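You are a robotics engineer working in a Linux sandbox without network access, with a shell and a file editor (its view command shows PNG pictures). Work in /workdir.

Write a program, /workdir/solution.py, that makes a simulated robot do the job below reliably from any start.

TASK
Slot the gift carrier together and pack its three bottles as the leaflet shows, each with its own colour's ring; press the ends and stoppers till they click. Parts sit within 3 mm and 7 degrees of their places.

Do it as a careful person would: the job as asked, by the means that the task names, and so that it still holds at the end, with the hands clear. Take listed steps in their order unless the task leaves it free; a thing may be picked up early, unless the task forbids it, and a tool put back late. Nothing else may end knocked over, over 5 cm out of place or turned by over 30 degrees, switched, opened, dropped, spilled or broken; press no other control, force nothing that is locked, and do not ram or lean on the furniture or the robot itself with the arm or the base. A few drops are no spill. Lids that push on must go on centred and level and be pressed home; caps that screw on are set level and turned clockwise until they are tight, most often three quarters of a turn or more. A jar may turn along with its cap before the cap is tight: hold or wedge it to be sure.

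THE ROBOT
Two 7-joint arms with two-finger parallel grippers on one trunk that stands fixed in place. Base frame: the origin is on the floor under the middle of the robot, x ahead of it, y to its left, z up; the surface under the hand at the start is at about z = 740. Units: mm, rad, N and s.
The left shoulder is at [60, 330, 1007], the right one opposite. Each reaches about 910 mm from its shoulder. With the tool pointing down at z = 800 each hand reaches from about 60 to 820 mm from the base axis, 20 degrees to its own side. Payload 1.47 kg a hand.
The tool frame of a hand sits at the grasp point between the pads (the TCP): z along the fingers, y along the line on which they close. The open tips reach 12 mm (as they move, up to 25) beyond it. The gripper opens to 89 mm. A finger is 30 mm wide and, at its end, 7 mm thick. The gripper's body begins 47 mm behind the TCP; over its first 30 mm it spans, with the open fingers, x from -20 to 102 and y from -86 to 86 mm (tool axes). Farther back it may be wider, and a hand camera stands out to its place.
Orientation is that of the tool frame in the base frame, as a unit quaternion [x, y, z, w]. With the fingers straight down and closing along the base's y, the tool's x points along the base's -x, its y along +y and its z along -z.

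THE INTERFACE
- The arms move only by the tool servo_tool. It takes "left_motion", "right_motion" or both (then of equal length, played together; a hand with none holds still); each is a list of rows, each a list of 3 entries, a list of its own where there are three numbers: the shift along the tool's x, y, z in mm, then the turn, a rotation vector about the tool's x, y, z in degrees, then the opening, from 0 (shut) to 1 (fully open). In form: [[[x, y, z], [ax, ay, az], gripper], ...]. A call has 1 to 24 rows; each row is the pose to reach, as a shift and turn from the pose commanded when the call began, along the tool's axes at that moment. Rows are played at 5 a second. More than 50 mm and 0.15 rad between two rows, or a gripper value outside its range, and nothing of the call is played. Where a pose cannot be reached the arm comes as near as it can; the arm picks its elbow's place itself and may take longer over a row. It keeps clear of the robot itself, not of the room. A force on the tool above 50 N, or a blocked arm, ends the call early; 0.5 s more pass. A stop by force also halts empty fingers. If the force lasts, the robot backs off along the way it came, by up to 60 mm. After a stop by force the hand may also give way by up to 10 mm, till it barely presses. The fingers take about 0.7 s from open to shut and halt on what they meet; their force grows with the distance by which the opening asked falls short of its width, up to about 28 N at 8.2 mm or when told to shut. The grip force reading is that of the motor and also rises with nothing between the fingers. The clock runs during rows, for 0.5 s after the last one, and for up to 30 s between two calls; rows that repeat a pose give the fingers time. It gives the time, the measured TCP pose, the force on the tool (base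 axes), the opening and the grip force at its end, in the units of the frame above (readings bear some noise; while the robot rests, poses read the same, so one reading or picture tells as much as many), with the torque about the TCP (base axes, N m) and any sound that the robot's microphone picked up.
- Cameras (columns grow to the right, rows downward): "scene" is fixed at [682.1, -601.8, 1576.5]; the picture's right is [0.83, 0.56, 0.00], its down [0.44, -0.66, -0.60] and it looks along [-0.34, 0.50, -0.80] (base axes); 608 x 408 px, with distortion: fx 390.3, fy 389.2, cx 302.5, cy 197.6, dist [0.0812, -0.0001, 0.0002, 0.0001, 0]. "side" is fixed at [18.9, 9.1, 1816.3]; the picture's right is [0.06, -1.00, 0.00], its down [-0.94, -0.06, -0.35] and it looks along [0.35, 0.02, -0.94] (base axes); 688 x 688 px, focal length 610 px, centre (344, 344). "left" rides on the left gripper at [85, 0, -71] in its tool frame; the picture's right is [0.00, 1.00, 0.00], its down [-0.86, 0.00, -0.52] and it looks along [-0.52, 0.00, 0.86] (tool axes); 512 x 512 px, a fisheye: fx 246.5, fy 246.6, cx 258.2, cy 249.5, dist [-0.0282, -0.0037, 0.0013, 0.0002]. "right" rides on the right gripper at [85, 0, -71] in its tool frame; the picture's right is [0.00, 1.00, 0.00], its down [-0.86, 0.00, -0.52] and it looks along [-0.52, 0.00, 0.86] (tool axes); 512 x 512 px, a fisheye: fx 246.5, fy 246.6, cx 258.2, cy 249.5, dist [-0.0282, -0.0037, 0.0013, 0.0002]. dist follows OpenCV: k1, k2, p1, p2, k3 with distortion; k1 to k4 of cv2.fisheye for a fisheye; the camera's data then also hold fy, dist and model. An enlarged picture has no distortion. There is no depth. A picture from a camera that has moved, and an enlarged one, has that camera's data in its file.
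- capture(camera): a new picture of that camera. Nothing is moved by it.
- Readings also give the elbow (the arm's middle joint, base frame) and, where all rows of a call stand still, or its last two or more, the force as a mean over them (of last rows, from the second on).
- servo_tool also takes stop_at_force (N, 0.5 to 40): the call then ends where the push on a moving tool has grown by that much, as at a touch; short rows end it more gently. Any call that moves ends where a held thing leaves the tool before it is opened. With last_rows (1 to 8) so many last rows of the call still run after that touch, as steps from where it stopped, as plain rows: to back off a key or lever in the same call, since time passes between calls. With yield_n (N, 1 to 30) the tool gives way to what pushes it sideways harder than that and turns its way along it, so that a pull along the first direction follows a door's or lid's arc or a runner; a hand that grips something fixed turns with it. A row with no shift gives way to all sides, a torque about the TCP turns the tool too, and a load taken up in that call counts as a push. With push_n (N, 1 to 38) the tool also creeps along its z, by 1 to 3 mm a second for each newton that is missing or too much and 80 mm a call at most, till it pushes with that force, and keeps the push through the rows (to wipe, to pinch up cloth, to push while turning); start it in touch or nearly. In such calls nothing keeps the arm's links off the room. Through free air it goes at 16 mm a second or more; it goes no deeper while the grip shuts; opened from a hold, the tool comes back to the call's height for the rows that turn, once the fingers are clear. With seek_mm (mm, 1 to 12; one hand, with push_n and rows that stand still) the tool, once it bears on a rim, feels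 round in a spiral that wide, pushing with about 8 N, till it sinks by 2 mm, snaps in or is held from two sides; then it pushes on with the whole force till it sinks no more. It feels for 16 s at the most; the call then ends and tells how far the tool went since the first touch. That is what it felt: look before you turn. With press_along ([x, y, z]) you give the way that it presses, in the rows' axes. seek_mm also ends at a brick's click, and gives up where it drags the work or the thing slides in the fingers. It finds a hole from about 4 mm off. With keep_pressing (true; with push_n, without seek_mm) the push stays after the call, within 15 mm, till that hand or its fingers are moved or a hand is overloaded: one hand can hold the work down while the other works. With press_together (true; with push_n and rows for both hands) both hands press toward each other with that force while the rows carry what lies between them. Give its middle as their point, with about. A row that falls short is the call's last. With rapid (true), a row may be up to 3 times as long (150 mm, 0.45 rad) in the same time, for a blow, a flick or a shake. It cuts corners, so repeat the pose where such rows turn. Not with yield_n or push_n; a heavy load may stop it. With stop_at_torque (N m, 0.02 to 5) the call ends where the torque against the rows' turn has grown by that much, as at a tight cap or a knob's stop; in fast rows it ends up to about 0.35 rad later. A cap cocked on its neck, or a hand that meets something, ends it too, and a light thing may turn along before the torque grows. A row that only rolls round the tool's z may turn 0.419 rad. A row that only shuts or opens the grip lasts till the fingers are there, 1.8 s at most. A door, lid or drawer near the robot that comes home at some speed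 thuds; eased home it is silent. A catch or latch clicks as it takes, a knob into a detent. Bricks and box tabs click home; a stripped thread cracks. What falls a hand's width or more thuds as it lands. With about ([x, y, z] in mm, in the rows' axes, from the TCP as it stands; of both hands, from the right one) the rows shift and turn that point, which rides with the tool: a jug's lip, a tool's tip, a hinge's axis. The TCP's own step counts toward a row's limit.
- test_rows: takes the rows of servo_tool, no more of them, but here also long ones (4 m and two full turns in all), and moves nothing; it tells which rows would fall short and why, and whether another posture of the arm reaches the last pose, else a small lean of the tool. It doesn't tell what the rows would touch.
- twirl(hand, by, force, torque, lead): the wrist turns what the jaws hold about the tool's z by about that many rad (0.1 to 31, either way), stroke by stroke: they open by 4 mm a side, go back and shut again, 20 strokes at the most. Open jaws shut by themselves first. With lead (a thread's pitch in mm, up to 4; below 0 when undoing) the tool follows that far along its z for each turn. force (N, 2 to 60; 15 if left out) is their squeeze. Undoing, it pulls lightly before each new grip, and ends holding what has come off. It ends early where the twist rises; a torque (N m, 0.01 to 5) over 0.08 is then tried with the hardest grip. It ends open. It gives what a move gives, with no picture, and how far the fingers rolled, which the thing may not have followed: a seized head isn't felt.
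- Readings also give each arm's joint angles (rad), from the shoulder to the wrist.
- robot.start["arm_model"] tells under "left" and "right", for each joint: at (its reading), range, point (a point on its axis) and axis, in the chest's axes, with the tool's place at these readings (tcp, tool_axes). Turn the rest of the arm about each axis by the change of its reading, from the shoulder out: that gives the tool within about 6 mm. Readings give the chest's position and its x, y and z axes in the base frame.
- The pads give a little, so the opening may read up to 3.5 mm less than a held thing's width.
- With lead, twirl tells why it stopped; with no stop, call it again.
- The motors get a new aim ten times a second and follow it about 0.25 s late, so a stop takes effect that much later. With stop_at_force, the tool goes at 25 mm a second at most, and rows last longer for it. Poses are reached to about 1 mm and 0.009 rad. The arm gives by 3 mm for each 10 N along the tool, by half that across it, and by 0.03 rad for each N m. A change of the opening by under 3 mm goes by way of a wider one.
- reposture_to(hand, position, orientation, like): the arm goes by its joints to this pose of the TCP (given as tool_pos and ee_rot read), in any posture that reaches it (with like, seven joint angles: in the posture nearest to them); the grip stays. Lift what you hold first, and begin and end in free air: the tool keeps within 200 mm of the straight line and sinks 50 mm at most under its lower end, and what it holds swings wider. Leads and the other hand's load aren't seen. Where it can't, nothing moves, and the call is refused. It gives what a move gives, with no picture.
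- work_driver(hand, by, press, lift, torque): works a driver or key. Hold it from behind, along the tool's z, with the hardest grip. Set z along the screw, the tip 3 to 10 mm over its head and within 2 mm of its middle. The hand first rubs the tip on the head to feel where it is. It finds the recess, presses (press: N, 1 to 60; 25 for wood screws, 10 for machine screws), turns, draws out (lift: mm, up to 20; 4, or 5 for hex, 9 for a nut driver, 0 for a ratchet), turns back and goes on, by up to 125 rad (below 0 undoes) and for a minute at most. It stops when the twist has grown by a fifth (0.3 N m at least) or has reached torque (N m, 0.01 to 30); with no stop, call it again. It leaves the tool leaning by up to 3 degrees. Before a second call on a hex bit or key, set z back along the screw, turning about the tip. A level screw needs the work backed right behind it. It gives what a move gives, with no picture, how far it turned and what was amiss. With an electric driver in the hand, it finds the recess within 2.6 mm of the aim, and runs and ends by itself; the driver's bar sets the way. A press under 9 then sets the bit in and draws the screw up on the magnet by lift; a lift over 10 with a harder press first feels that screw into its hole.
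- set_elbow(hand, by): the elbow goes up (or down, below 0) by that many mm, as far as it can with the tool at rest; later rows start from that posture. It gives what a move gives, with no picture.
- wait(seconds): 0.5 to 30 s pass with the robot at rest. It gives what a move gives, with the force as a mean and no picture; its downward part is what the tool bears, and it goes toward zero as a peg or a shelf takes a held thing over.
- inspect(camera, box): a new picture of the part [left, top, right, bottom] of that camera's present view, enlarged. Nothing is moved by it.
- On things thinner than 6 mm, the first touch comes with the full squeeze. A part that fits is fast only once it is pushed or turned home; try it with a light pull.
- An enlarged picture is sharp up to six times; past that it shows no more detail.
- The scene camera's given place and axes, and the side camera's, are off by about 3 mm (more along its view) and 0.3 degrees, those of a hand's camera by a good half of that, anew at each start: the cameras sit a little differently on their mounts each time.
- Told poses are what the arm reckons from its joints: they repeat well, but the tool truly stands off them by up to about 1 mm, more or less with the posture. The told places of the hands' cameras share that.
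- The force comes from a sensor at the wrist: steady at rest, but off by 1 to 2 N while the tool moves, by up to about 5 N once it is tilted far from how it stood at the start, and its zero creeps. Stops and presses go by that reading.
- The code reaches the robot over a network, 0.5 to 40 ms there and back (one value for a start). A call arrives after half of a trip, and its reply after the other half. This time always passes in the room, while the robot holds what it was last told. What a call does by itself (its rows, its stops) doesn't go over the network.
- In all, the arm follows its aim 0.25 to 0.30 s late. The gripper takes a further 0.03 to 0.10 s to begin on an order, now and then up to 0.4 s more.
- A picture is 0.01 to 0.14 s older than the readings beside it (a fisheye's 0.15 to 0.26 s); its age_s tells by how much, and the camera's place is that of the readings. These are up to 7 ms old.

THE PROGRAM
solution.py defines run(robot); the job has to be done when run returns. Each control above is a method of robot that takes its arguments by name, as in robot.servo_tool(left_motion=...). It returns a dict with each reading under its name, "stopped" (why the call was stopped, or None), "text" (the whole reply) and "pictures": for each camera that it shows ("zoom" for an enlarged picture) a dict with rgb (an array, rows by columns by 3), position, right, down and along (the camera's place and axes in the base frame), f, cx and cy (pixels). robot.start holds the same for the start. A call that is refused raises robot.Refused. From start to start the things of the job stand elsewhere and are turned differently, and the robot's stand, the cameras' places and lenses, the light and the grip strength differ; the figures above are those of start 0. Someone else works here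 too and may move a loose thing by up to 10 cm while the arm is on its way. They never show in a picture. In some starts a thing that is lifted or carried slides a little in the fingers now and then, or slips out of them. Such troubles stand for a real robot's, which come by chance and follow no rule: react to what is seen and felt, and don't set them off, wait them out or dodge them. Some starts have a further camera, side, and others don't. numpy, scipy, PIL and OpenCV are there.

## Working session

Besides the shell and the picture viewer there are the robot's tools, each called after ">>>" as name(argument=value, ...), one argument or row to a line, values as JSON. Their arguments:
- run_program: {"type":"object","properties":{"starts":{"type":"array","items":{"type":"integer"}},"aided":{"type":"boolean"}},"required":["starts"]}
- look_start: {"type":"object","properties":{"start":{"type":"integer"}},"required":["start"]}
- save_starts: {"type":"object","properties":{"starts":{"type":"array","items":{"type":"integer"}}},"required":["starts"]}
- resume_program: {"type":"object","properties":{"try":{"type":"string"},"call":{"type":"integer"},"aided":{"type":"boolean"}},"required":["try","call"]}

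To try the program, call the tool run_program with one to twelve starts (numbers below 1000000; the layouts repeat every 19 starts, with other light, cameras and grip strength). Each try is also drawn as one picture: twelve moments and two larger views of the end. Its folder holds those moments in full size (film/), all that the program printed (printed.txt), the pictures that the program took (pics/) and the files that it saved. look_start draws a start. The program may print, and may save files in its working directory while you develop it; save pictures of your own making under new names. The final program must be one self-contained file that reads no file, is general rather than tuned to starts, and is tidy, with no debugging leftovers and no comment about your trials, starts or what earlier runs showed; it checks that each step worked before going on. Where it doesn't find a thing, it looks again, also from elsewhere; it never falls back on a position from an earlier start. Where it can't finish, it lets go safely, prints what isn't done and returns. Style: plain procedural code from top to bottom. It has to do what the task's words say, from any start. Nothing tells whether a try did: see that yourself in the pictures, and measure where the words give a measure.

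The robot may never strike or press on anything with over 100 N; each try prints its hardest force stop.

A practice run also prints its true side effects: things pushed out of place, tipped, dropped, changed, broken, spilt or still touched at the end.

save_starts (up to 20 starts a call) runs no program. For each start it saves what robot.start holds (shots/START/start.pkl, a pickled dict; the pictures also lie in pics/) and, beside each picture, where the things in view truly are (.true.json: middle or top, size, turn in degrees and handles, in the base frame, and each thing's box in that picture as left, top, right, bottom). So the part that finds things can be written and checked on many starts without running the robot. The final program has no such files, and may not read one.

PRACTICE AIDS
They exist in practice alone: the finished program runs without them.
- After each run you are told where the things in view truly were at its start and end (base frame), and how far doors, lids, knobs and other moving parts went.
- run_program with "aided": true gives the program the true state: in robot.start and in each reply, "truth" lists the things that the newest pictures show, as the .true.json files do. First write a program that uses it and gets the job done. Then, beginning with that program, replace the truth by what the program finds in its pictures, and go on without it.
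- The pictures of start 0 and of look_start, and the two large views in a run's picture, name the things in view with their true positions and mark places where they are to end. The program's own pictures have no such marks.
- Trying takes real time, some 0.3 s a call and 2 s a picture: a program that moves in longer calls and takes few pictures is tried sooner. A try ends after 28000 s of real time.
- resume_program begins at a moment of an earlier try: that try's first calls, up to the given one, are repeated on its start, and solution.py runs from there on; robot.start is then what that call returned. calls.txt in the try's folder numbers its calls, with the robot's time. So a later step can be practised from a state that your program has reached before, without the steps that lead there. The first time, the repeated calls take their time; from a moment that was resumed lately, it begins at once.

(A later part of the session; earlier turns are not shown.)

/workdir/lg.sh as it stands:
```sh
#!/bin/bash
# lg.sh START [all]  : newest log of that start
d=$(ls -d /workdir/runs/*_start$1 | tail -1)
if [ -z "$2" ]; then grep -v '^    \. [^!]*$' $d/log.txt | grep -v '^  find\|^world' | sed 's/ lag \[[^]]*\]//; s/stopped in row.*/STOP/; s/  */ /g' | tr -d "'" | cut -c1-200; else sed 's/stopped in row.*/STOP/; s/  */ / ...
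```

```bash
cd /workdir && for s in 49 53; do ./lg.sh $s | awk '/STEP side/{p=1} p' | grep -E '^(STEP|TRY|WIGG|EXC|OUT| held| see v[0-9]* floor|.*Error| \. .*push)' | sed 's/held v[0-9]* [a-z]* \[[^]]*\]/h/; s/see v[0-9]* floor . met \(....\) share .... ([^)]*)/f \1/' | awk '/^OUT/{next} {print}' | cut -c1-140 | grep -v '^ f 0.[6-9]. \[ *-\?0\.[0-9]* *-\?0\.[0-9]* '; done
```

```text
STEP side left tilt 0 at [-23. 0. 24.] turn 0 open 22.0 drop 0.0 cost 6.0
 h [ 0. -0. 0. 0. -0.1 0.1] err [ 0.5 -0.8 -0.9]
TRY (1.2, 0) [0.85 0.58] to_go 25.0 [-0.5 0.5 0.8] [0.02 0.03 0. ]
WIGGLED (1.2, 1.5) 24.3 [-3.4 2.3 7.9] [ 0.19 0.11 -0.01]
 h [-0.2 -0. -0.1 -0. 0. -0. ] err [ 0.8 -0.5 -0.9]
 h [-0.1 -0. -0.1 -0. -0. 0. ] err [-0. -0.3 -1.3]
TRY (-1.2, 0) [-1.13 0.21] to_go -0.4 [0. 0.2 0.3] [0.08 0.04 0.01]
 h [-0. -0. -0.1 -0. -0. 0. ] err [ 0.9 0.3 -0.6]
TRY (2.0, 0) [ 2.45 -0.26] to_go 24.3 [ 0.3 -0.2 0. ] [0.06 0.06 0. ]
WIGGLED (1.2, 0) 24.3 [-4.5 2.6 10.8] [ 0.16 0.1 -0.01]
 h [-0. 0. -0.1 -0. -0. 0. ] err [ 0.9 -0.4 -0.8]
 h [-0. -0. -0. -0. -0. -0.] err [ 0.8 -0.1 -1. ]
TRY (-2.0, 0) [-2.09 0.12] to_go -0.7 [-0.2 -0.8 0.5] [ 0.01 -0.03 -0.01]
 h [-0. 0. -0.1 -0. -0. 0. ] err [ 0.8 0.3 -1.2]
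TRY (0, 1.7) [-0.29 0.69] to_go 20.6 [-2.2 0.8 -0.5] [0.04 0.01 0.02]
WIGGLED (1.2, 1.5) -1.0 [-3.6 1.6 9.1] [0.25 0.06 0.02]
 h [-0.1 0.1 -0.1 0. 0. 0. ] err [ 0.9 -0.2 -1.1]
 f 0.94 [-1.1 -1.2 0.3 -0. -0. -0. ] err [-0. -1.1 0.5]
 h [-0.1 -0.1 -0.1 -0. -0. -0. ] err [ 0.2 -0. -1. ] tilt 1
TRY (0, 0) [-0.15 -0.57] to_go 4.2 [-0.2 0.8 -2.5] [0.11 0.02 0.02]
WIGGLED (1.2, 1.5) 1.3 [-4.9 3.9 10.1] [0.22 0.14 0.04]
 h [-1.2 0.1 -1.2 -0. 1.6 -0. ] err [-0.2 0.5 -0.8] tilt 2
STEP side left tilt 0 at [-23. 0. 24.] turn 0 open 22.0 drop 0.0 cost 6.0
 f 0.80 [-2.1 0.7 0.4 0.1 -0.1 -0.1] err [ 0.2 -2.2 0.7]
 f 0.75 [ 2.1 0.7 1.5 -0.1 0. -0.6] err [-0.4 -0. 1.8]
 h [ 0.2 0.1 0.1 -0. -0.1 0. ] err [-0.2 -0.3 -0.7]
TRY (1.7, 1) [1.7 1.76] to_go -1.5 [0. 0.9 0.4] [-0.04 0.02 0.13]
 h [ 0. -0. 0. -0. -0.1 -0. ] err [ 0.7 -0.5 -0.1]
TRY (-1.7, -1) [-1.23 -0.92] to_go 17.9 [-0.1 -0.7 -0.7] [0.01 0.01 0.03]
WIGGLED (2.0, 1.5) 14.9 [-2.7 1. 9.6] [0.22 0.16 0.19]
 h [-0.1 -0.1 -1.1 -0. 1.7 -0.2] err [ 0.6 -0.6 -0.5] tilt 2
 f 0.85 [ 1. 1.1 1.5 -0.1 0.1 -0.2] err [-0.1 -0.6 2.6]
 h [-0.1 0.1 0. -0. -0. 0.2] err [ 0.5 -0.7 0.1]
TRY (2.6, 0) [ 2.19 -0.87] to_go 21.8 [-0.2 1.1 -1.8] [0.07 0.04 0.03]
WIGGLED (2.0, 1.5) -2.7 [-2.4 0.7 8.7] [0.3 0.08 0.03]
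 h [-0.2 0. -0.1 -0. 0. 0. ] err [ 0.5 -0.6 -0.4]
 f 0.89 [-1.7 0.9 1.1 -0. 0.1 -0.3] err [-0.1 -0.2 2.4]
 h [-0.1 -0. -0. -0. -0. -0. ] err [ 0.4 -0.6 0. ] tilt 1
TRY (0, 0) [-0.51 -0.47] to_go -1.8 [ 0.2 -0.3 -0.1] [0.15 0.06 0.08]
STEP divider left tilt 0 at [ 0. 0. 24.] turn 0 open 22.0 drop 0.0 cost 4.6
 h [-0.2 0.1 -0.1 -0. -0. 0. ] err [ 0.8 -0.8 0.7]
TRY (1.5, 0) [ 1.45 -0.34] to_go 0.6 [-0.2 0.1 0. ] [ 0.02 0.1 -0.02]
 h [-0.1 0.1 -0.1 -0. -0. 0. ] err [ 1.1 -1.2 0.7]
TRY (-2.0, 0) [-1.77 -0.16] to_go 0.7 [ 1.1 -0.1 0.5] [0.05 0.07 0. ]
 h [-0. -0. -0. -0. -0.1 -0. ] err [ 0.6 -1.1 0.8]
TRY (0, 1.8) [-0.21 1.69] to_go 0.4 [ 0.4 -1.2 0.5] [-0.02 0.05 0. ]
 f 0.90 [ 2.1 0.4 0.2 0.1 0. -0.1] err [ 0.8 -0.9 0.6]
 h [-0. 0. -0. -0. -0. -0.] err [ 0.7 -0.2 0.6]
TRY (0, 0) [-0.01 0.09] to_go 0.6 [ 0. -0.9 0.8] [-0.02 0.06 0.04]
STEP side left tilt 0 at [-23. 0. 24.] turn 0 open 22.0 drop 0.0 cost 6.2
 h [ 0.1 0.1 0. 0. -0.1 0. ] err [-1. -0.3 0.1]
TRY (1.2, 0) [1.5 0.09] to_go 0.6 [-1.1 -0.1 0.8] [0.03 0.01 0.02]
 f 0.96 [ 1.4 -0.1 0. 0. 0. -0.3] err [0.2 0.1 0.1]
 h [ 0.1 0.1 -0. 0. -0.2 -0. ] err [-0.2 -0.4 0.4]
TRY (-1.2, 0) [-1.03 -0.25] to_go 0.8 [-0.4 0. 0.3] [ 0.02 -0.09 0. ]
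 h [ 0. 0. -0. 0. -0.1 -0. ] err [-0.5 0.4 0.7]
TRY (2.0, 0) [ 2.32 -0.03] to_go 0.8 [-1.3 0.2 1. ] [0.03 0.06 0. ]
 f 0.96 [ 2.1 -0.1 0.2 -0. 0. -0.3] err [0.7 0.4 0.2]
 h [ 0. 0. -0. 0. -0.1 0. ] err [ 0. -0.5 0.4]
TRY (-2.0, 0) [-1.65 0.44] to_go 0.6 [-0.4 0.6 1.8] [ 0.03 0.01 -0.05]
 f 0.96 [-2. 0.6 -0. -0. 0. 0.3] err [-0.3 0.9 0.1]
 h [ 0. 0. -0. 0. -0.1 -0. ] err [-0.8 0.5 0.8]
TRY (0, 1.7) [0.08 1.54] to_go 0.8 [-0.8 -0.4 1. ] [-0.04 -0.04 -0.01]
 h [ 0. 0. -0. 0. -0.1 0. ] err [ 0.2 -0. 0.2]
TRY (0, 0) [-0.07 -0.64] to_go 0.5 [-1.1 -0.1 1. ] [ 0.05 0.03 -0.03]
STEP side left tilt 0 at [-23. 0. 24.] turn 180 open 22.0 drop 0.0 cost 6.4
 h [-0.2 0.2 0. 0. 0. 0. ] err [0.3 0.3 0.7]
TRY (1.7, 1) [2.17 1.26] to_go 0.1 [-0.2 -0.1 -0.1] [ 0.06 -0.08 0.02]
 f 0.93 [ 1.5 0.8 0.6 0. -0. 0.1] err [-1. 0.9 1. ]
 h [-0.2 0.1 -0. 0. -0. -0. ] err [-0. 0.4 0.4]
TRY (-1.7, -1) [-1.39 -1.68] to_go -0.1 [-0.6 0.8 0.4] [ 0.02 -0.11 -0.01]
 h [-0. 0. -0. 0. -0.1 -0. ] err [-0. 0.6 -0.1]
TRY (2.6, 0) [ 2.33 -0.36] to_go 24.5 [-0.5 0.1 -0.6] [0.01 0.02 0.01]
WIGGLED (2.0, 1.5) -0.4 [-0.6 -0.1 7.4] [0.06 0.17 0.03]
 h [-0.3 -0. 0. 0. 0.1 -0.1] err [-0. 0.4 -0.2]
 f 0.93 [ 2.8 0.7 0.4 0.1 0. -0. ] err [-0.8 1.1 0.8]
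 h [-0.2 0. 0.1 0. 0.1 0.1] err [-0.6 0.7 0.3] tilt 1
TRY (0, 0) [-0.67 0.67] to_go 0.0 [ 0. -0.1 0.6] [0. 0.02 0.01]
STEP divider left tilt 0 at [ 0. 0. 24.] turn 0 open 22.0 drop 0.0 cost 4.6
 h [-0.2 0.1 0. 0. -0.1 0.1] err [-0.2 0.5 0.5]
TRY (1.5, 0) [ 1.32 -0.03] to_go 1.0 [-0.7 0.6 0.6] [-0.02 -0.07 -0.01]
 h [-0.1 0. 0.1 0. -0. 0. ] err [0.2 1. 0.5]
TRY (-2.0, 0) [-1.94 0.14] to_go 20.8 [-0.2 -0.4 -0.8] [ 0.07 -0.03 -0.01]
WIGGLED (1.2, 1.5) 0.5 [-3. 0.7 10.1] [0.02 0.05 0.02]
 h [-0.2 0.1 -0. 0. 0. 0. ] err [-0.2 0.5 0.1]
 f 0.86 [-0.1 1.1 0.3 0. 0. 0.4] err [-1.2 1.1 0.4]
 h [-0.1 -0. 0. 0.1 -0. 0. ] err [-0.4 0.8 0.2]
TRY (0, 1.8) [-0.8 1.45] to_go 0.7 [-1.2 0.1 0.7] [ 0.05 -0.02 0.04]
 f 0.86 [1.1 0.2 0.2 0. 0. 0.1] err [-0.2 0.4 0.4]
 h [-0. -0. 0. 0.1 -0. 0. ] err [-0.5 0.5 0.1]
TRY (0, 0) [0.06 0.88] to_go 0.3 [-0.7 0.2 0.3] [ 0.01 -0.07 0. ]
```

```bash
cd /workdir && wc -l src/*.py && cat mk.sh && cat src/f_work.py
```

```text
   328 src/a_shapes.py
   311 src/b_vision.py
   187 src/c_find.py
   377 src/d_plan.py
   254 src/e_move.py
   334 src/f_work.py
   242 src/g_job.py
  2033 total
#!/bin/bash
# mk.sh [final | extra files]
cd /workdir
if [ "$1" = final ]; then cat src/*.py | grep -v '#dev$' > solution.py
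else cat src/*.py dev/hooks.py "$@" > solution.py; fi
python3 -m py_compile solution.py && wc -l solution.py


# ---------------------------------------------------------------- keeping track

def built_parts(cell):
    return of_kind(cell["things"], "floor") + [thing for thing in cell["things"] if thing["state"] == "set"]


def forget(cell, thing):
    cell["things"][:] = [other for other in cell["things"] if other is not thing]


def sighted(cell, group, views, spread, least=0.6, frame=None):
    """Measures the group, if the views show it near where it is believed to be."""
    before = [thing["pose"] for thing in group]
    met = measure(group, views, cell["things"], spread, frame)
    share = max(colour_share(thing, views, cell["things"]) for thing in group)
    log(f'   see v{views[-1]["n"]}', group[0]["kind"], len(group), f'met {met:.2f} share {share:.2f}', at(group[0]), untwist(inverse(before[0]) @ group[0]["pose"]).round(1), told(cell, group[0]))  #dev
    shot(cell, views[-1])  #dev
    if met > least and share > 0.3:
        return True
    for thing, pose in zip(group, before):
        thing["pose"] = pose
    return False


def sight_thing(cell, thing, views, spread, least=0.6):
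    """Measures a single thing; one that has fallen, leans or is held up may be askew as well."""
    kind = thing["kind"]
    if fallen(thing) or thing["pose"][2, 2] < 0.998:
        rolling = 1 + 3 * (kind in ("peg", "stopper")) * np.eye(6)[5]
        return sighted(cell, [thing], views, spread * ASKEW * rolling, least - 0.15, shift(*middle_of(thing)[0]))
    askew = 1.0 if thing["state"] == "shown" else 0.1
    turning = askew, askew + 0.2 * (kind == "bar"), 0.05 if kind in ROUND else spread / 2
    return sighted(cell, [thing], views, (spread, spread, 1.0, *turning), least)


def in_sight(cell, thing, views):
    shown = sum(len(edge_samples(thing, view, cell["things"])) for view in views)
    return shown > max(40, 0.25 * len(SHAPES[thing["kind"]]["edges"]))


def find_again(cell, thing, guesses=()):
    """Looks for a thing that is not where it was, and for any near it that have gone too; True if all are found."""
    x, y, _ = middle_of(thing)[0]
    forget(cell, thing)
    cell["unseen"] = 900.0
    views = look_down_at(cell, x + 30, y + 70) + look_down_at(cell, x + 30, y - 70)
    for other in [other for other in cell["things"] if other["kind"] in GRIPS and other["state"] == "loose"]:
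        if np.linalg.norm(middle_of(other)[0][:2] - [x, y]) < 170 and in_sight(cell, other, views):
            if not sight_thing(cell, other, views, 2.5, 0.4):
                forget(cell, other)
    for guess in (new_thing(thing["kind"], thing["colour"], pose) for pose in guesses):
        if in_sight(cell, guess, views) and sighted(cell, [guess], views, (1.5, 1.5, 2.5, 0.3, 0.3, 0.6), 0.7):
            cell["things"].append(guess)
            break
    found = search_table(cell, views, lost=True)
    cell.update(unseen=TABLE, rearranged=True)
    return found


def find_carrier(cell):
    """Looks for the floor, and what stands on it, round about where it was; gives the views if it is found."""
    parts = built_parts(cell)
    before, others = parts[0]["pose"], [thing for thing in cell["things"] if thing["state"] == "loose"]
    x, y, _ = before[:3, 3]
    cell["unseen"] = 965.0
    views = look_down_at(cell, x + 30, y + 90) + look_down_at(cell, x + 30, y - 90)
    cell["unseen"] = TABLE
    places = search(views, "floor", "dark", [x - 140, x + 140, y - 140, y + 140], [TABLE], np.arange(0, 180, 3), 6)
    trials = []
    for pose in [before] + [pose for _, pose in places]:
        pose = standing(*pose[:3, 3], yaw_of(before) + wrap(yaw_of(pose) - yaw_of(before), 180))
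        group = [dict(part, pose=pose @ inverse(before) @ part["pose"]) for part in parts]
        rest = [thing for thing in others if thing is not parts[0]]
        trials.append((measure(group, views, rest + group, (4, 4, 0.5, 0.1, 0.1, 2)), group))
    met, group = max(trials, key=lambda trial: trial[0])
    log('  CARRIER', np.array([t[0] for t in trials]), at(group[0]))  #dev
    if met > 0.45:
        cell["rearranged"] |= np.linalg.norm((group[0]["pose"] - before)[:2, 3]) > 6
        for part, seen in zip(parts, group):
            part["pose"] = seen["pose"]
    return views if met > 0.45 else []


def sight_carrier(cell, view, spread):
    parts = built_parts(cell)
    floor = parts[0]["pose"]
    levelled = standing(*floor[:2, 3], (floor[2, 3] + TABLE) / 2, yaw_of(floor)) @ inverse(floor)
    for part in parts:
        part["pose"] = levelled @ part["pose"]
    return sighted(cell, parts, [view], (spread, spread, 0.5, 0.1, 0.1, spread / 2), 0.45)


# How far a held thing may have sunk; its spread sideways, downward and in its swing; how likely that is.
SLIDES = ((0, 0.6, 0.6, 0.4, 0.05), (7, 0.6, 5.0, 3.0, 0.0), (19, 0.6, 5.0, 3.0, -0.02), (-7, 1.0, 4.0, 3.0, -0.03),
          (0, 3.0, 3.0, 5.0, -0.02))


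def sight_held(cell, hand, view):
    """Measures how the held thing sits in the fingers; it may have slid or swung between them."""
    thing, trials = cell["held"][hand], []
    frame = view["tool"] @ shift(z=10)
    for sunk, aside, down, swing, bonus in SLIDES:
        thing["pose"] = shift(z=-sunk) @ view["tool"] @ inverse(thing["grip"])
        met = measure([thing], [view], cell["things"], (aside, 0.3, down, 0.3, swing, 0.3), frame)
        trials.append((met + bonus, thing["pose"]))
    met, pose = max(trials, key=lambda trial: trial[0])
    log(f'   held v{view["n"]}', thing["kind"], np.array([t[0] for t in trials]), untwist(inverse(frame) @ pose @ thing["grip"] @ shift(z=10)).round(1), told(cell, dict(thing, pose=pose)))  #dev
    if met > 0.4:
        thing["grip"] = inverse(pose) @ view["tool"]
    follow_hand(cell, hand)
    shot(cell, view)  #dev


# ---------------------------------------------------------------- taking and letting go

def height_over_tips(thing, tool, width):
    tips = carry(tool, [(x, 0, finger_reach(width)) for x in (-8, 8)])
    return outline_of(thing)[:, 2].max() - tips[:, 2].min()


def let_go(cell, hand, state, aside=np.zeros(3)):
    """Opens the fingers a little and draws them up off the thing."""
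    thing = cell["held"][hand]
    cell["held"][hand], thing["state"] = None, state
    set_fingers(cell, hand, thing["width"] + (5.5 if thing["kind"] == "divider" else 7))
    clear = shift(z=height_over_tips(thing, cell["aim"][hand], thing["width"]) + 14) @ cell["aim"][hand]
    move(cell, hand, clear, clear, shift(*aside) @ clear, stride=12.0, rest=0)


def grasp(cell, thing, plan):
    """Looks at the thing twice on the way down and shuts the fingers on it; True if it is between them."""
    hand, width, hold = plan["hand"], plan["width"], turn(z=plan["turn"]) @ plan["grip"]
    above = shift(*up_of(thing) * (height_over_tips(thing, thing["pose"] @ hold, width) + 16))
    cell["opening"][hand] = plan["opening"]
    if not travel(cell, hand, above @ thing["pose"] @ hold, descend=False):
        return False
    views, there = [], True
    for radius, spread in ((100, 2.5), (35 if thing["kind"] in ROUND else 60, 1.2)):
        if there and (not views or move(cell, hand, above @ thing["pose"] @ hold, rest=2)):
            spot = carry(thing["pose"] @ hold, (0, 0, finger_reach(width)))
            ends = [spot + above[:3, 3], [*spot[:2], outline_of(thing)[:, 2].min()]]
            views.append(look(cell, hand, np.r_[around(spot, radius), ends]))
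            there = sight_thing(cell, thing, views, spread)
    if there and len(views) == 2:
        settle(thing, cell["things"], 0.5)
        goal = thing["pose"] @ hold
        if move(cell, hand, above @ goal, goal, stride=8.0, stop_at_force=7):
            set_fingers(cell, hand, 0.0)
            if holds_width(cell, hand, width):
                slack = untwist(inverse(goal) @ tool_pose(cell, hand)) * [1, 0, 1, 0, 1, 0]
                cell["held"][hand] = thing
                thing.update(state="held", width=width, grip=plan["grip"] @ twist(slack),
                             rested=thing["pose"] @ turn(z=plan["turn"]))
                return True
        set_fingers(cell, hand, plan["opening"])
        move(cell, hand, above @ goal)
    if thing["state"] == "loose":
        find_again(cell, thing)
    return False


def hand_over(cell, thing, plan):
    """The helper takes the fallen thing from above and shows it upright; True once the other hand has it."""
    first, helper, taken = plan["helper"], plan["helper"]["hand"], False
    if not (pick(cell, thing, first) and fly(cell, helper, first["ready"])):
        return False
    if move(cell, helper, first["shown"], rest=3) and still_held(cell, helper):
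        in_the_way, rested = new_thing("hand", None, tool_pose(cell, helper)), thing["rested"]
        cell["things"].append(in_the_way)
        thing["state"], cell["parked"][helper] = "shown", True
        taken = grasp(cell, thing, plan)
        if taken:
            cell["held"][helper] = None
            set_fingers(cell, helper, first["width"] + 9)
            move(cell, helper, cell["aim"][helper] @ shift(z=-70), stride=12.0)
        else:
            park(cell, plan["hand"])
        forget(cell, in_the_way)
        thing.update(state="held", rested=rested)
        cell["parked"][helper] = False
    move(cell, helper, first["ready"])
    if taken:
        park(cell, helper)
    return taken and still_held(cell, plan["hand"])


def pick(cell, thing, plan):
    """Takes the thing up as planned; True if the plan's hand holds it."""
    if "helper" in plan:
        return hand_over(cell, thing, plan)
    if not grasp(cell, thing, plan):
        return False
    move(cell, plan["hand"], shift(*28 * up_of(thing)) @ cell["aim"][plan["hand"]], stride=5.0, stop_at_force=20)
    devheld(cell, plan["hand"])  #dev
    return still_held(cell, plan["hand"])


# ---------------------------------------------------------------- fitting parts
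# For each kind: how far above its seat it meets a rim, the play along and across it,
# the force that counts as a touch, and the force that seats it.

FITS = {"end": (11.0, 1.8, 0.6, 4.0, 16.0), "side": (50.0, 2.2, 2.2, 7.0, 11.0), "divider": (40.0, 2.2, 2.2, 6.0, 10.0),
        "bottle": (69.5, 2.0, 2.0, 4.0, 8.0), "ring": (42.0, 1.8, 1.8, 3.0, 3.0), "stopper": (12.0, 1.3, 1.3, 4.0, 16.0),
        "peg": (16.0, 1.0, 1.0, 3.0, 4.0)}
CLICKING = ("end", "stopper")


def nudge(vector, point, pivot):
    """The motion that takes the point along by the vector: a shift, or a turn about the pivot."""
    if pivot is None:
        return shift(*vector)
    lever = point - pivot
    return shift(*pivot) @ turn(*np.degrees(np.cross(lever, vector) / (lever @ lever))) @ shift(*-pivot)


def feel_in(cell, hand, touch, tip, axes, play_, force, pivot=None, tries=8):
    """Tries the likeliest spots for an opening until the tip goes in.

    At the tool pose touch, the tip (tool frame) is believed to be at the opening's mouth.
    The axes are two directions across the opening and the way in.
    """
    offsets = np.stack(np.meshgrid(*[np.arange(-20, 21) / 4] * 2, indexing="ij"), -1)
    square = (offsets ** 2).sum(2)
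    belief = np.exp(-square / 2 / 0.6 ** 2) + 0.04 * np.exp(-square / 2 / 1.8 ** 2)
    mouth, back = carry(touch, tip), shift(*-3 * axes[2])
    for _ in range(tries):
        chance = gaussian_filter(belief, np.array(play_) * 3, mode="constant")
        wanted = offsets.reshape(-1, 2)[chance.argmax()]
        ready = back @ nudge(wanted @ axes[:2], mouth, pivot) @ touch
        move(cell, hand, ready, stride=12.0)
        for _ in range(3):
            miss = wanted - axes[:2] @ (carry(tool_pose(cell, hand), tip) - mouth)
            if (np.abs(miss) < np.maximum(0.3, np.array(play_) * 0.4)).all():
                break
            move(cell, hand, nudge(miss @ axes[:2], mouth, pivot) @ cell["aim"][hand])
        ready = cell["aim"][hand]
        move(cell, hand, shift(*8 * axes[2]) @ ready, stride=2.0, stop_at_force=force)
        reached = axes @ (carry(tool_pose(cell, hand), tip) - mouth)
        log('   feel', wanted, reached)  #dev
        if reached[2] > 2.8 or not still_held(cell, hand):
            return still_held(cell, hand)
        fitting = np.clip(0.5 + (play_ - np.abs(offsets - reached[:2])) / 0.8, 0, 1).prod(2)
        belief *= 1 - 0.9 * fitting
        move(cell, hand, shift(*-(reached[2] + 3) * axes[2]) @ cell["aim"][hand], rest=0)
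        if reached[2] < -2.2:
            break
    return False


def fit_part(cell, hand, anchor, seat, drop):
    """Lowers the held part into its seat on the anchor; True once it is home."""
    thing = cell["held"][hand]
    height, *play_, light, firm = FITS[thing["kind"]]
    for _ in range(4):
        move(cell, hand, anchor["pose"] @ seat @ shift(z=height + 7) @ thing["grip"], stride=15.0, rest=2)
        mouth = carry(anchor["pose"] @ seat, height * UP)
        view = look(cell, hand, np.r_[around(mouth, 30 if anchor["kind"] != "floor" else 65), outline_of(thing)])
        sight_carrier(cell, view, 1.0)
        if anchor["kind"] == "bottle":
            sighted(cell, [anchor], [view], (0.7, 0.7, 0.4, 0.5, 0.5, 0.05))
        if anchor["kind"] == "bar":
            sighted(cell, [anchor], [view], (1.0, 0.6, 0.5, 0.1, 0.2, 0.3))
        sight_held(cell, hand, view)
        home = anchor["pose"] @ seat
        tip, axes = inverse(thing["grip"])[:3, 3], (home[:3, :3] * [1, 1, -1]).T
        cell["clicked"] = False
        if feel_in(cell, hand, home @ shift(z=height) @ thing["grip"], tip, axes, play_, light, tries=5):
            beyond = -drop if drop else 2.5 + firm / 3
            to_go = axes[2] @ (home[:3, 3] - thing["pose"][:3, 3])
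            move(cell, hand, shift(*(to_go + beyond) * axes[2]) @ cell["aim"][hand], stride=4.0, stop_at_force=firm)
            to_go = axes[2] @ (home[:3, 3] - thing["pose"][:3, 3])
            log('   home?', round(to_go, 1), cell["clicked"])  #dev
            if cell["clicked"] or to_go < (1.5 if thing["kind"] in CLICKING else drop + 2.2 if drop else 9.0):
                return True
            move(cell, hand, shift(*(to_go - height - 7) * axes[2]) @ cell["aim"][hand], stride=5.0, stop_at_force=12)
        if not still_held(cell, hand):
            break
    return False


def thread_bar(cell, hand, home, tail):
    """Passes the held bar through the holes of both ends; True once it lies centred."""
    bar = cell["held"][hand]
    axes = np.array([home[:3, 1], home[:3, 2], -tail * home[:3, 0]])
    tip = carry(inverse(bar["grip"]), (-120 * tail, 0, 6))
    first = home @ shift(219 * tail) @ bar["grip"]
    if not feel_in(cell, hand, first, tip, axes, (1.8, 0.7), 3.0, first[:3, 3], tries=14):
        return False
    hole = carry(home, (94.5 * tail, 0, 6))
    entered = tool_pose(cell, hand)
    level = shift(*(184 - axes[2] @ (entered - first)[:3, 3]) * axes[2]) @ entered
    if not move(cell, hand, level, stride=5.0, stop_at_force=4):
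        return False
    if not feel_in(cell, hand, shift(*5 * axes[2]) @ level, tip, axes, (1.8, 0.7), 3.0, hole, tries=14):
        return False
    for _ in range(3):
        to_go = axes[2] @ (home[:3, 3] - bar["pose"][:3, 3])
        log('   bar to go', round(to_go, 1))  #dev
        if abs(to_go) < 0.4:
            break
        move(cell, hand, shift(*to_go * axes[2]) @ cell["aim"][hand], stride=4.0, stop_at_force=5)
    return abs(axes[2] @ (home[:3, 3] - bar["pose"][:3, 3])) < 1.5


def fit_bar(cell, hand, seat):
    """Looks at the carrier and the held bar and threads it; draws it out again where that fails."""
    bar, floor = cell["held"][hand], of_kind(cell["things"], "floor")[0]
    tail = np.sign(bar["grip"][0, 3])
    for _ in range(2):
        if not fly(cell, hand, floor["pose"] @ seat @ shift(60 * tail, 0, 50) @ bar["grip"]):
            break
        view = look(cell, hand)
        if not sight_carrier(cell, view, 2.5):
            break
        sight_held(cell, hand, view)
        home = floor["pose"] @ seat
        if not fly(cell, hand, home @ shift(234 * tail) @ bar["grip"]):
            break
        if thread_bar(cell, hand, home, tail):
            return True
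        way_out = (234 - tail * carry(inverse(home), bar["pose"][:3, 3])[0]) * tail * home[:3, 0]
        if not still_held(cell, hand) or not move(cell, hand, shift(*way_out) @ cell["aim"][hand], stride=5.0, stop_at_force=6):
            break
    return False


def anchor_for(cell, kind, seat):
    """The part on which one of this kind is seated."""
    parts = of_kind(built_parts(cell), {"ring": "bottle", "stopper": "bottle", "peg": "bar"}.get(kind, "floor"))
    return min(parts, key=lambda part: abs(part["seat"][0, 3] - seat[0, 3]))
```

```bash
cd /workdir && cat src/g_job.py && cat dev/x3.py
```

```text
# ---------------------------------------------------------------- making room

def put_down(cell, hand, seat):
    """Sets the held thing down at the seat, by touch, and looks whether it stays there; True if it is let go."""
    thing = cell["held"][hand]
    if not fly(cell, hand, shift(z=35) @ seat @ thing["grip"]):
        return False
    sight_held(cell, hand, look(cell, hand, outline_of(thing)))
    tip, axes = inverse(thing["grip"])[:3, 3], (turn(z=yaw_of(seat))[:3, :3] * [1, 1, -1]).T
    if not feel_in(cell, hand, shift(z=11) @ seat @ thing["grip"], tip, axes, (2.0, 0.6), 4.0):
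        return False
    height = thing["pose"][2, 3] - seat[2, 3]
    move(cell, hand, shift(z=-height - 3) @ cell["aim"][hand], stride=1.0, stop_at_force=2.5)
    let_go(cell, hand, "loose")
    thing["pose"] = shift(*(thing["pose"] - seat)[:2, 3]) @ seat
    if not sight_thing(cell, thing, [look(cell, hand, outline_of(thing))], 2.0):
        find_again(cell, thing)
    return True


def free_hand(cell, hand, guesses=()):
    """Sets what the hand holds down where it was, or on a free spot; looks for it if it has slipped out."""
    thing = cell["held"][hand]
    if still_held(cell, hand):
        maps, fingers = room_maps(cell), hand_points(thing["width"] + 7)
        seats = [thing["rested"]] + free_spots(cell, thing, of_kind(cell["things"], "floor"))
        for seat in [seat for seat in seats if station_cost(maps, hand, seat @ thing["grip"], fingers) < np.inf][:4]:
            if still_held(cell, hand) and put_down(cell, hand, seat):
                return
    if not still_held(cell, hand):
        cell["held"][hand] = None
        move(cell, hand, shift(z=40) @ cell["aim"][hand], stride=8.0, stop_at_force=10)
        find_again(cell, thing, [thing["rested"], *guesses])


def set_aside(cell, thing, later=None, floors=()):
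    """Moves a thing to a free spot, from which it can go to its place in the later world if one is given."""
    for spot in free_spots(cell, thing, list(floors) + of_kind(cell["things"], "floor")):
        plan = plan_move(cell, thing, {"pose": spot, "gate": 35 * spot[2, :3], "drops": [0.0]})
        if plan and later:
            moved = dict(thing, pose=spot)
            others = [other for other in later[0]["things"] if other.get("real", other) is not thing]
            plan = plan_move(dict(later[0], things=others + [moved]), moved, later[1]) and plan
        if plan:
            log('ASIDE', thing["kind"], at(thing), spot[:3, 3], brief(plan))  #dev
            return pick(cell, thing, plan) and put_down(cell, plan["hand"], plan["seat"])
    return False


def free_ways(cell, thing, things, lengths):
    """Ways along the thing's axes on which it could slide among the things."""
    maps = room_maps(dict(cell, things=things), [thing])
    for length, angle in product(lengths, range(0, 360, 90)):
        way = turn(z=yaw_of(thing["pose"]) + angle)[:3, 0] * length
        if all(room_on_ground(cell, maps, thing["kind"], shift(*way * part) @ thing["pose"]) >= 0
               for part in spaced(0.15, 1, 6 / length)):
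            yield way


def plan_push(cell, thing, way):
    """The hand that best pushes a flat thing along the way, its opening, and its pose behind the thing; or None."""
    maps, forward = room_maps(cell, [thing]), thing["pose"][:3, :3].T @ unit(way) * [1, 1, 0]
    behind = -forward * (np.abs(forward) @ SHAPES[thing["kind"]]["solids"][0, 3:6] + 23)
    opening, options = 50.0 * (thing["kind"] == "floor"), []
    for hand, heading, tilt in product(HANDS, (0, 180), (0, 14)):
        tool = tool_over(behind + (4 + tilt / 4) * UP, np.degrees(np.arctan2(forward[1], forward[0])) + heading, tilt)
        tool = tool @ shift(z=-finger_reach(opening))
        costs = [station_cost(maps, hand, shift(*way * part) @ thing["pose"] @ tool, hand_points(opening))
                 for part in (0, 0.3, 0.7, 1.1)]
        options.append((max(costs) + TILTS[tilt], (hand, opening, tool)))
    cost, plan = min(options, key=lambda option: option[0])
    return plan if cost < np.inf else None


def push(cell, thing, way):
    """Pushes a flat thing along the table with the edges of the fingers; True if it is found after that."""
    hand, cell["opening"][hand], tool = plan_push(cell, thing, way)
    log('PUSH', thing["kind"], at(thing), way, hand)  #dev
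    if not travel(cell, hand, shift(z=90) @ thing["pose"] @ tool):
        return False
    if sighted(cell, [thing], [look(cell, hand, outline_of(thing))], (2.5, 2.5, 1, 0.1, 0.1, 1.5)):
        start, high = thing["pose"] @ tool, shift(z=90)
        if move(cell, hand, shift(z=25) @ start, start, stride=8.0, stop_at_force=5):
            move(cell, hand, shift(*way + 7 * unit(way)) @ start, stride=4.0, stop_at_force=16)
            thing["pose"] = shift(*(cell["aim"][hand] - start)[:3, 3] * [1, 1, 0] - 7 * unit(way)) @ thing["pose"]
        back = shift(*-5 * unit(way)) @ cell["aim"][hand]
        move(cell, hand, back, back, high @ back, stride=8.0, rest=2)
        if sighted(cell, [thing], [look(cell, hand, outline_of(thing))], (5, 5, 0.5, 0.1, 0.1, 4)):
            return True
    return find_carrier(cell) if thing["kind"] == "floor" else find_again(cell, thing)


def move_floor(cell):
    """Pushes the floor to where every part can be fitted, after clearing the way."""
    floor = of_kind(cell["things"], "floor")[0]
    fixed = [thing for thing in cell["things"] if thing["kind"] not in GRIPS]
    loose = [thing for thing in cell["things"] if thing["kind"] in GRIPS]
    options = []
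    for way in free_ways(cell, floor, fixed, (30, 55, 90)):
        sweep = [dict(floor, pose=shift(*way * part) @ floor["pose"]) for part in (0.3, 0.65, 1)]
        blockers = [thing for thing in loose if min(distance_to_carrier(at_, outline_of(thing)) for at_ in sweep) < 12]
        options.append((np.linalg.norm(sweep[-1]["pose"][:2, 3] - [470, 20]) + 40 * len(blockers), way, sweep, blockers))
    for _, way, sweep, blockers in sorted(options, key=lambda option: option[0])[:6]:
        rest = [thing for thing in cell["things"] if not any(thing is other for other in blockers + [floor])]
        snags = rehearse(dict(cell, things=rest + sweep[-1:]))
        if (plan_push(dict(cell, things=rest), floor, way)
                and all(can_place(world, thing["kind"], place) for world, thing, place in snags)):
            return set_aside(cell, blockers[0], floors=sweep) if blockers else push(cell, floor, way)
    return False


def make_room(cell):
    """Moves one thing that would be in the way later on, or out of reach by then; False if there is none."""
    floor = of_kind(cell["things"], "floor")[0]
    loose = sorted((thing for thing in cell["things"] if thing["kind"] in GRIPS and thing["state"] == "loose"),
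                   key=lambda thing: distance_to_carrier(floor, outline_of(thing)))
    if loose and distance_to_carrier(floor, outline_of(loose[0])) < 1.5:
        set_aside(cell, loose[0])
        return True
    for world, thing, place in rehearse(cell):
        log('SNAG', thing["kind"], at(thing))  #dev
        if not can_place(world, thing["kind"], place):
            for blocker in loose[:4]:
                rest = [other for other in world["things"] if other["real"] is not blocker or other["state"] == "set"]
                if can_place(dict(world, things=rest), thing["kind"], place):
                    set_aside(cell, blocker)
                    return True
            return len(built_parts(cell)) == 1 and move_floor(cell)
        if not can_take(world, thing) and can_take(cell, thing["real"]):
            set_aside(cell, thing["real"], (world, place))
            return True
    return False


def make_handy(cell, thing, place):
    """Brings a thing that cannot go to its place in one grip to where it can."""
    if thing["kind"] == "bar" and not fallen(thing) and not can_take(cell, thing):
        rest = [other for other in cell["things"] if other is not thing]
        for way in free_ways(cell, thing, rest, (40, 60, 85, 115)):
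            short = dict(thing, pose=shift(*way - 8 * unit(way)) @ thing["pose"])
            if plan_push(cell, thing, way) and can_take(dict(cell, things=rest), short):
                return push(cell, thing, way)
        return False
    return set_aside(cell, thing, (cell, place))


# ---------------------------------------------------------------- the job

def bring_and_fit(cell, hand, plan, seat, gate):
    """Takes the held part to the carrier and fits it; seat and gate are poses on the floor."""
    thing, floor = cell["held"][hand], of_kind(cell["things"], "floor")[0]
    anchor = anchor_for(cell, thing["kind"], seat)
    if thing["kind"] == "bar":
        done = fit_bar(cell, hand, seat)
    else:
        done = (fly(cell, hand, floor["pose"] @ gate @ thing["grip"], descend=False)
                and sight_carrier(cell, look(cell, hand, outline_of(floor)), 2.5)
                and move(cell, hand, floor["pose"] @ gate @ thing["grip"])
                and fit_part(cell, hand, anchor, inverse(anchor["seat"]) @ seat, plan["drop"]))
    if done:
        let_go(cell, hand, "set", floor["pose"][:3, :3] @ (gate - seat)[:3, 3] * [1, 1, 0] * (thing["kind"] != "bar"))
        thing.update(seat=seat, pose=anchor["pose"] @ inverse(anchor["seat"]) @ seat)
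    return done


def try_step(cell, kind, colour, seat):
    """Fetches a part of that kind and colour and fits it at its seat on the floor; True once it is there."""
    plan, thing = plan_step(cell, kind, colour, seat)
    floor = of_kind(cell["things"], "floor")[0]
    if not plan:
        make_handy(cell, thing, place_on_carrier(cell["things"], kind, seat))
        return False
    log('STEP', colour, kind, seat[:2, 3], brief(plan), round(time.time() - T0))  #dev
    turned, gate = (inverse(floor["pose"]) @ plan[name] for name in ("seat", "gate"))
    if not pick(cell, thing, plan):
        return False
    if bring_and_fit(cell, plan["hand"], plan, turned, gate):
        return True
    free_hand(cell, plan["hand"], [floor["pose"] @ turned])
    if not any(cell["held"].values()):
        find_carrier(cell)
    for other in of_kind(cell["things"], kind, colour):
        offset = outline_of(other) - outline_of(dict(other, pose=floor["pose"] @ turned))
        if other["state"] == "loose" and kind not in CLICKING and np.abs(offset).max() < 2.5:
            other.update(state="set", seat=turned)
            return True
    return False


def build(cell):
    """Works through the steps; gives up on one that fails again and again, or whose part is nowhere."""
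    failures = 0
    while cell["steps"] and failures < 8 and not any(cell["held"].values()):
        kind, colour, seat = cell["steps"][0]
        if not any(thing["state"] == "loose" for thing in of_kind(cell["things"], kind, colour)):
            failures += 4
            search_table(cell, [], kind, lost=True)
        elif cell["rearranged"]:
            cell["rearranged"] = cell["clearings"] < 12 and make_room(cell)
            cell["clearings"] += cell["rearranged"]
        elif try_step(cell, kind, colour, seat):
            failures, cell["steps"] = 0, cell["steps"][1:]
        else:
            failures += 1
        for hand in HANDS:
            if cell["held"][hand]:
                free_hand(cell, hand)


def faults_of_carrier(cell):
    """Looks the carrier over from two sides; gives the parts that are in sight but not in their places."""
    views = find_carrier(cell)
    return [part for part in built_parts(cell)[1:] if not views or in_sight(cell, part, views)
            and not sighted(cell, [part], views, (0.6, 0.6, 0.6, 0.2, 0.2, 0.2), 0.3)]


def leave(cell):
    """Lowers whatever is still in a hand until it bears on something, lets go, and takes the hands away."""
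    for hand in HANDS:
        if cell["held"][hand]:
            fall = outline_of(cell["held"][hand])[:, 2].min() - TABLE
            move(cell, hand, shift(z=-fall) @ cell["aim"][hand], stride=5.0, stop_at_force=3)
            let_go(cell, hand, "loose")
        park(cell, hand)


def run(robot):
    cell = new_cell(robot)
    try:
        survey(cell)
        for floor in of_kind(cell["things"], "floor"):
            floor["pose"] = floor["pose"] @ turn(z=180 * (floor["pose"][1, 0] < 0))
            build(cell)
        for part in [] if cell["steps"] else faults_of_carrier(cell):
            print("Not seen in its place:", name_of(part))
    except (robot.Refused, ValueError, IndexError) as trouble:
        print("Cannot go on:", trouble)
        import traceback; log('EXC', traceback.format_exc())  #dev
    if cell["steps"]:
        print("Not done:", ", ".join(name_of({"kind": kind, "colour": colour}) for kind, colour, _ in cell["steps"]))
    leave(cell)
    log('END', time.time() - T0)  #dev
def tq(cell, hand): return np.array(cell['reply'][hand + '_force']), np.array(cell['reply'][hand + '_torque'])
def wiggle(cell, hand, down, force, lateral, rock):
    aim = cell["aim"][hand]
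    poses = [aim @ shift(lateral * np.sin(a), 0.6 * lateral * np.cos(a)) @ turn(y=rock * np.sin(a / 2)) for a in np.arange(1, 17) * np.pi / 2]
    play(cell, hand, poses + [aim] * 3, push_n=force, press_along=(down @ aim[:3, :3]).tolist())
def run(robot):
    cell = new_cell(robot); survey(cell)
    floor = of_kind(cell["things"], "floor")[0]; floor["pose"] = floor["pose"] @ turn(z=180 * (floor["pose"][1, 0] < 0))
    S = carrier_steps()
    def trial(step, tests):
        kind, colour, seat = S[step]; plan, thing = plan_step(cell, kind, colour, seat); hand = plan['hand']
        turned, gate = (inverse(floor["pose"]) @ plan[name] for name in ("seat", "gate"))
        log('STEP', kind, brief(plan))
        pick(cell, thing, plan); fly(cell, hand, floor["pose"] @ gate @ thing["grip"], descend=False)
        sight_carrier(cell, look(cell, hand, outline_of(floor)), 2.5); move(cell, hand, floor["pose"] @ gate @ thing["grip"])
        height, _, _, light, firm = FITS[kind]
        for off, mode in tests + [((0, 0), (1.2, 1.5))]:
            move(cell, hand, floor["pose"] @ turned @ shift(z=height + 7) @ thing["grip"], stride=15.0, rest=2)
            view = look(cell, hand, np.r_[around(carry(floor["pose"] @ turned, height * UP), 65), outline_of(thing)])
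            sight_carrier(cell, view, 2.0); sight_held(cell, hand, view)
            home = floor["pose"] @ turned; axes = (home[:3, :3] * [1, 1, -1]).T
            move(cell, hand, home @ shift(*off, height + 4) @ thing["grip"], rest=2); move(cell, hand, home @ shift(*off, height + 4) @ thing["grip"], rest=2)
            real = carry(inverse(home), thing['pose'][:3, 3])
            move(cell, hand, shift(*(height + 10) * axes[2]) @ cell["aim"][hand], stride=4.0, stop_at_force=firm)
            to_go = axes[2] @ (home[:3, 3] - thing["pose"][:3, 3]); log('TRY', off, real[:2], 'to_go', round(to_go, 1), *tq(cell, hand))
            if to_go > 3:
                wiggle(cell, hand, axes[2], 9, *mode)
                to_go = axes[2] @ (home[:3, 3] - thing["pose"][:3, 3]); log('WIGGLED', mode, round(to_go, 1), *tq(cell, hand))
                view = look(cell, hand, np.r_[around(carry(floor["pose"] @ turned, height * UP), 65), outline_of(thing)]); sight_held(cell, hand, view)
            if off == (0, 0): break
            move(cell, hand, shift(*(to_go - height - 7) * axes[2]) @ cell["aim"][hand], stride=5.0, stop_at_force=12); log('OUT', *tq(cell, hand))
        let_go(cell, hand, "set", floor["pose"][:3, :3] @ (gate - turned)[:3, 3] * [1, 1, 0]); thing.update(seat=turned, pose=floor['pose'] @ turned)
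    try:
        for k, c, s in S[:2]: try_step(cell, k, c, s)
        trial(2, [((1.2, 0), (1.2, 1.5)), ((-1.2, 0), (1.2, 1.5)), ((2.0, 0), (1.2, 0)), ((-2.0, 0), (1.2, 1.5)), ((0, 1.7), (1.2, 1.5))])
        trial(3, [((1.7, 1), (0.1, 2.5)), ((-1.7, -1), (2.0, 1.5)), ((2.6, 0), (2.0, 1.5))])
        trial(4, [((1.5, 0), (1.2, 1.5)), ((-2.0, 0), (1.2, 1.5)), ((0, 1.8), (1.2, 1.5))])
    except Exception as e:
        import traceback; log('EXC', traceback.format_exc())
    for hand in HANDS: park(cell, hand)
```

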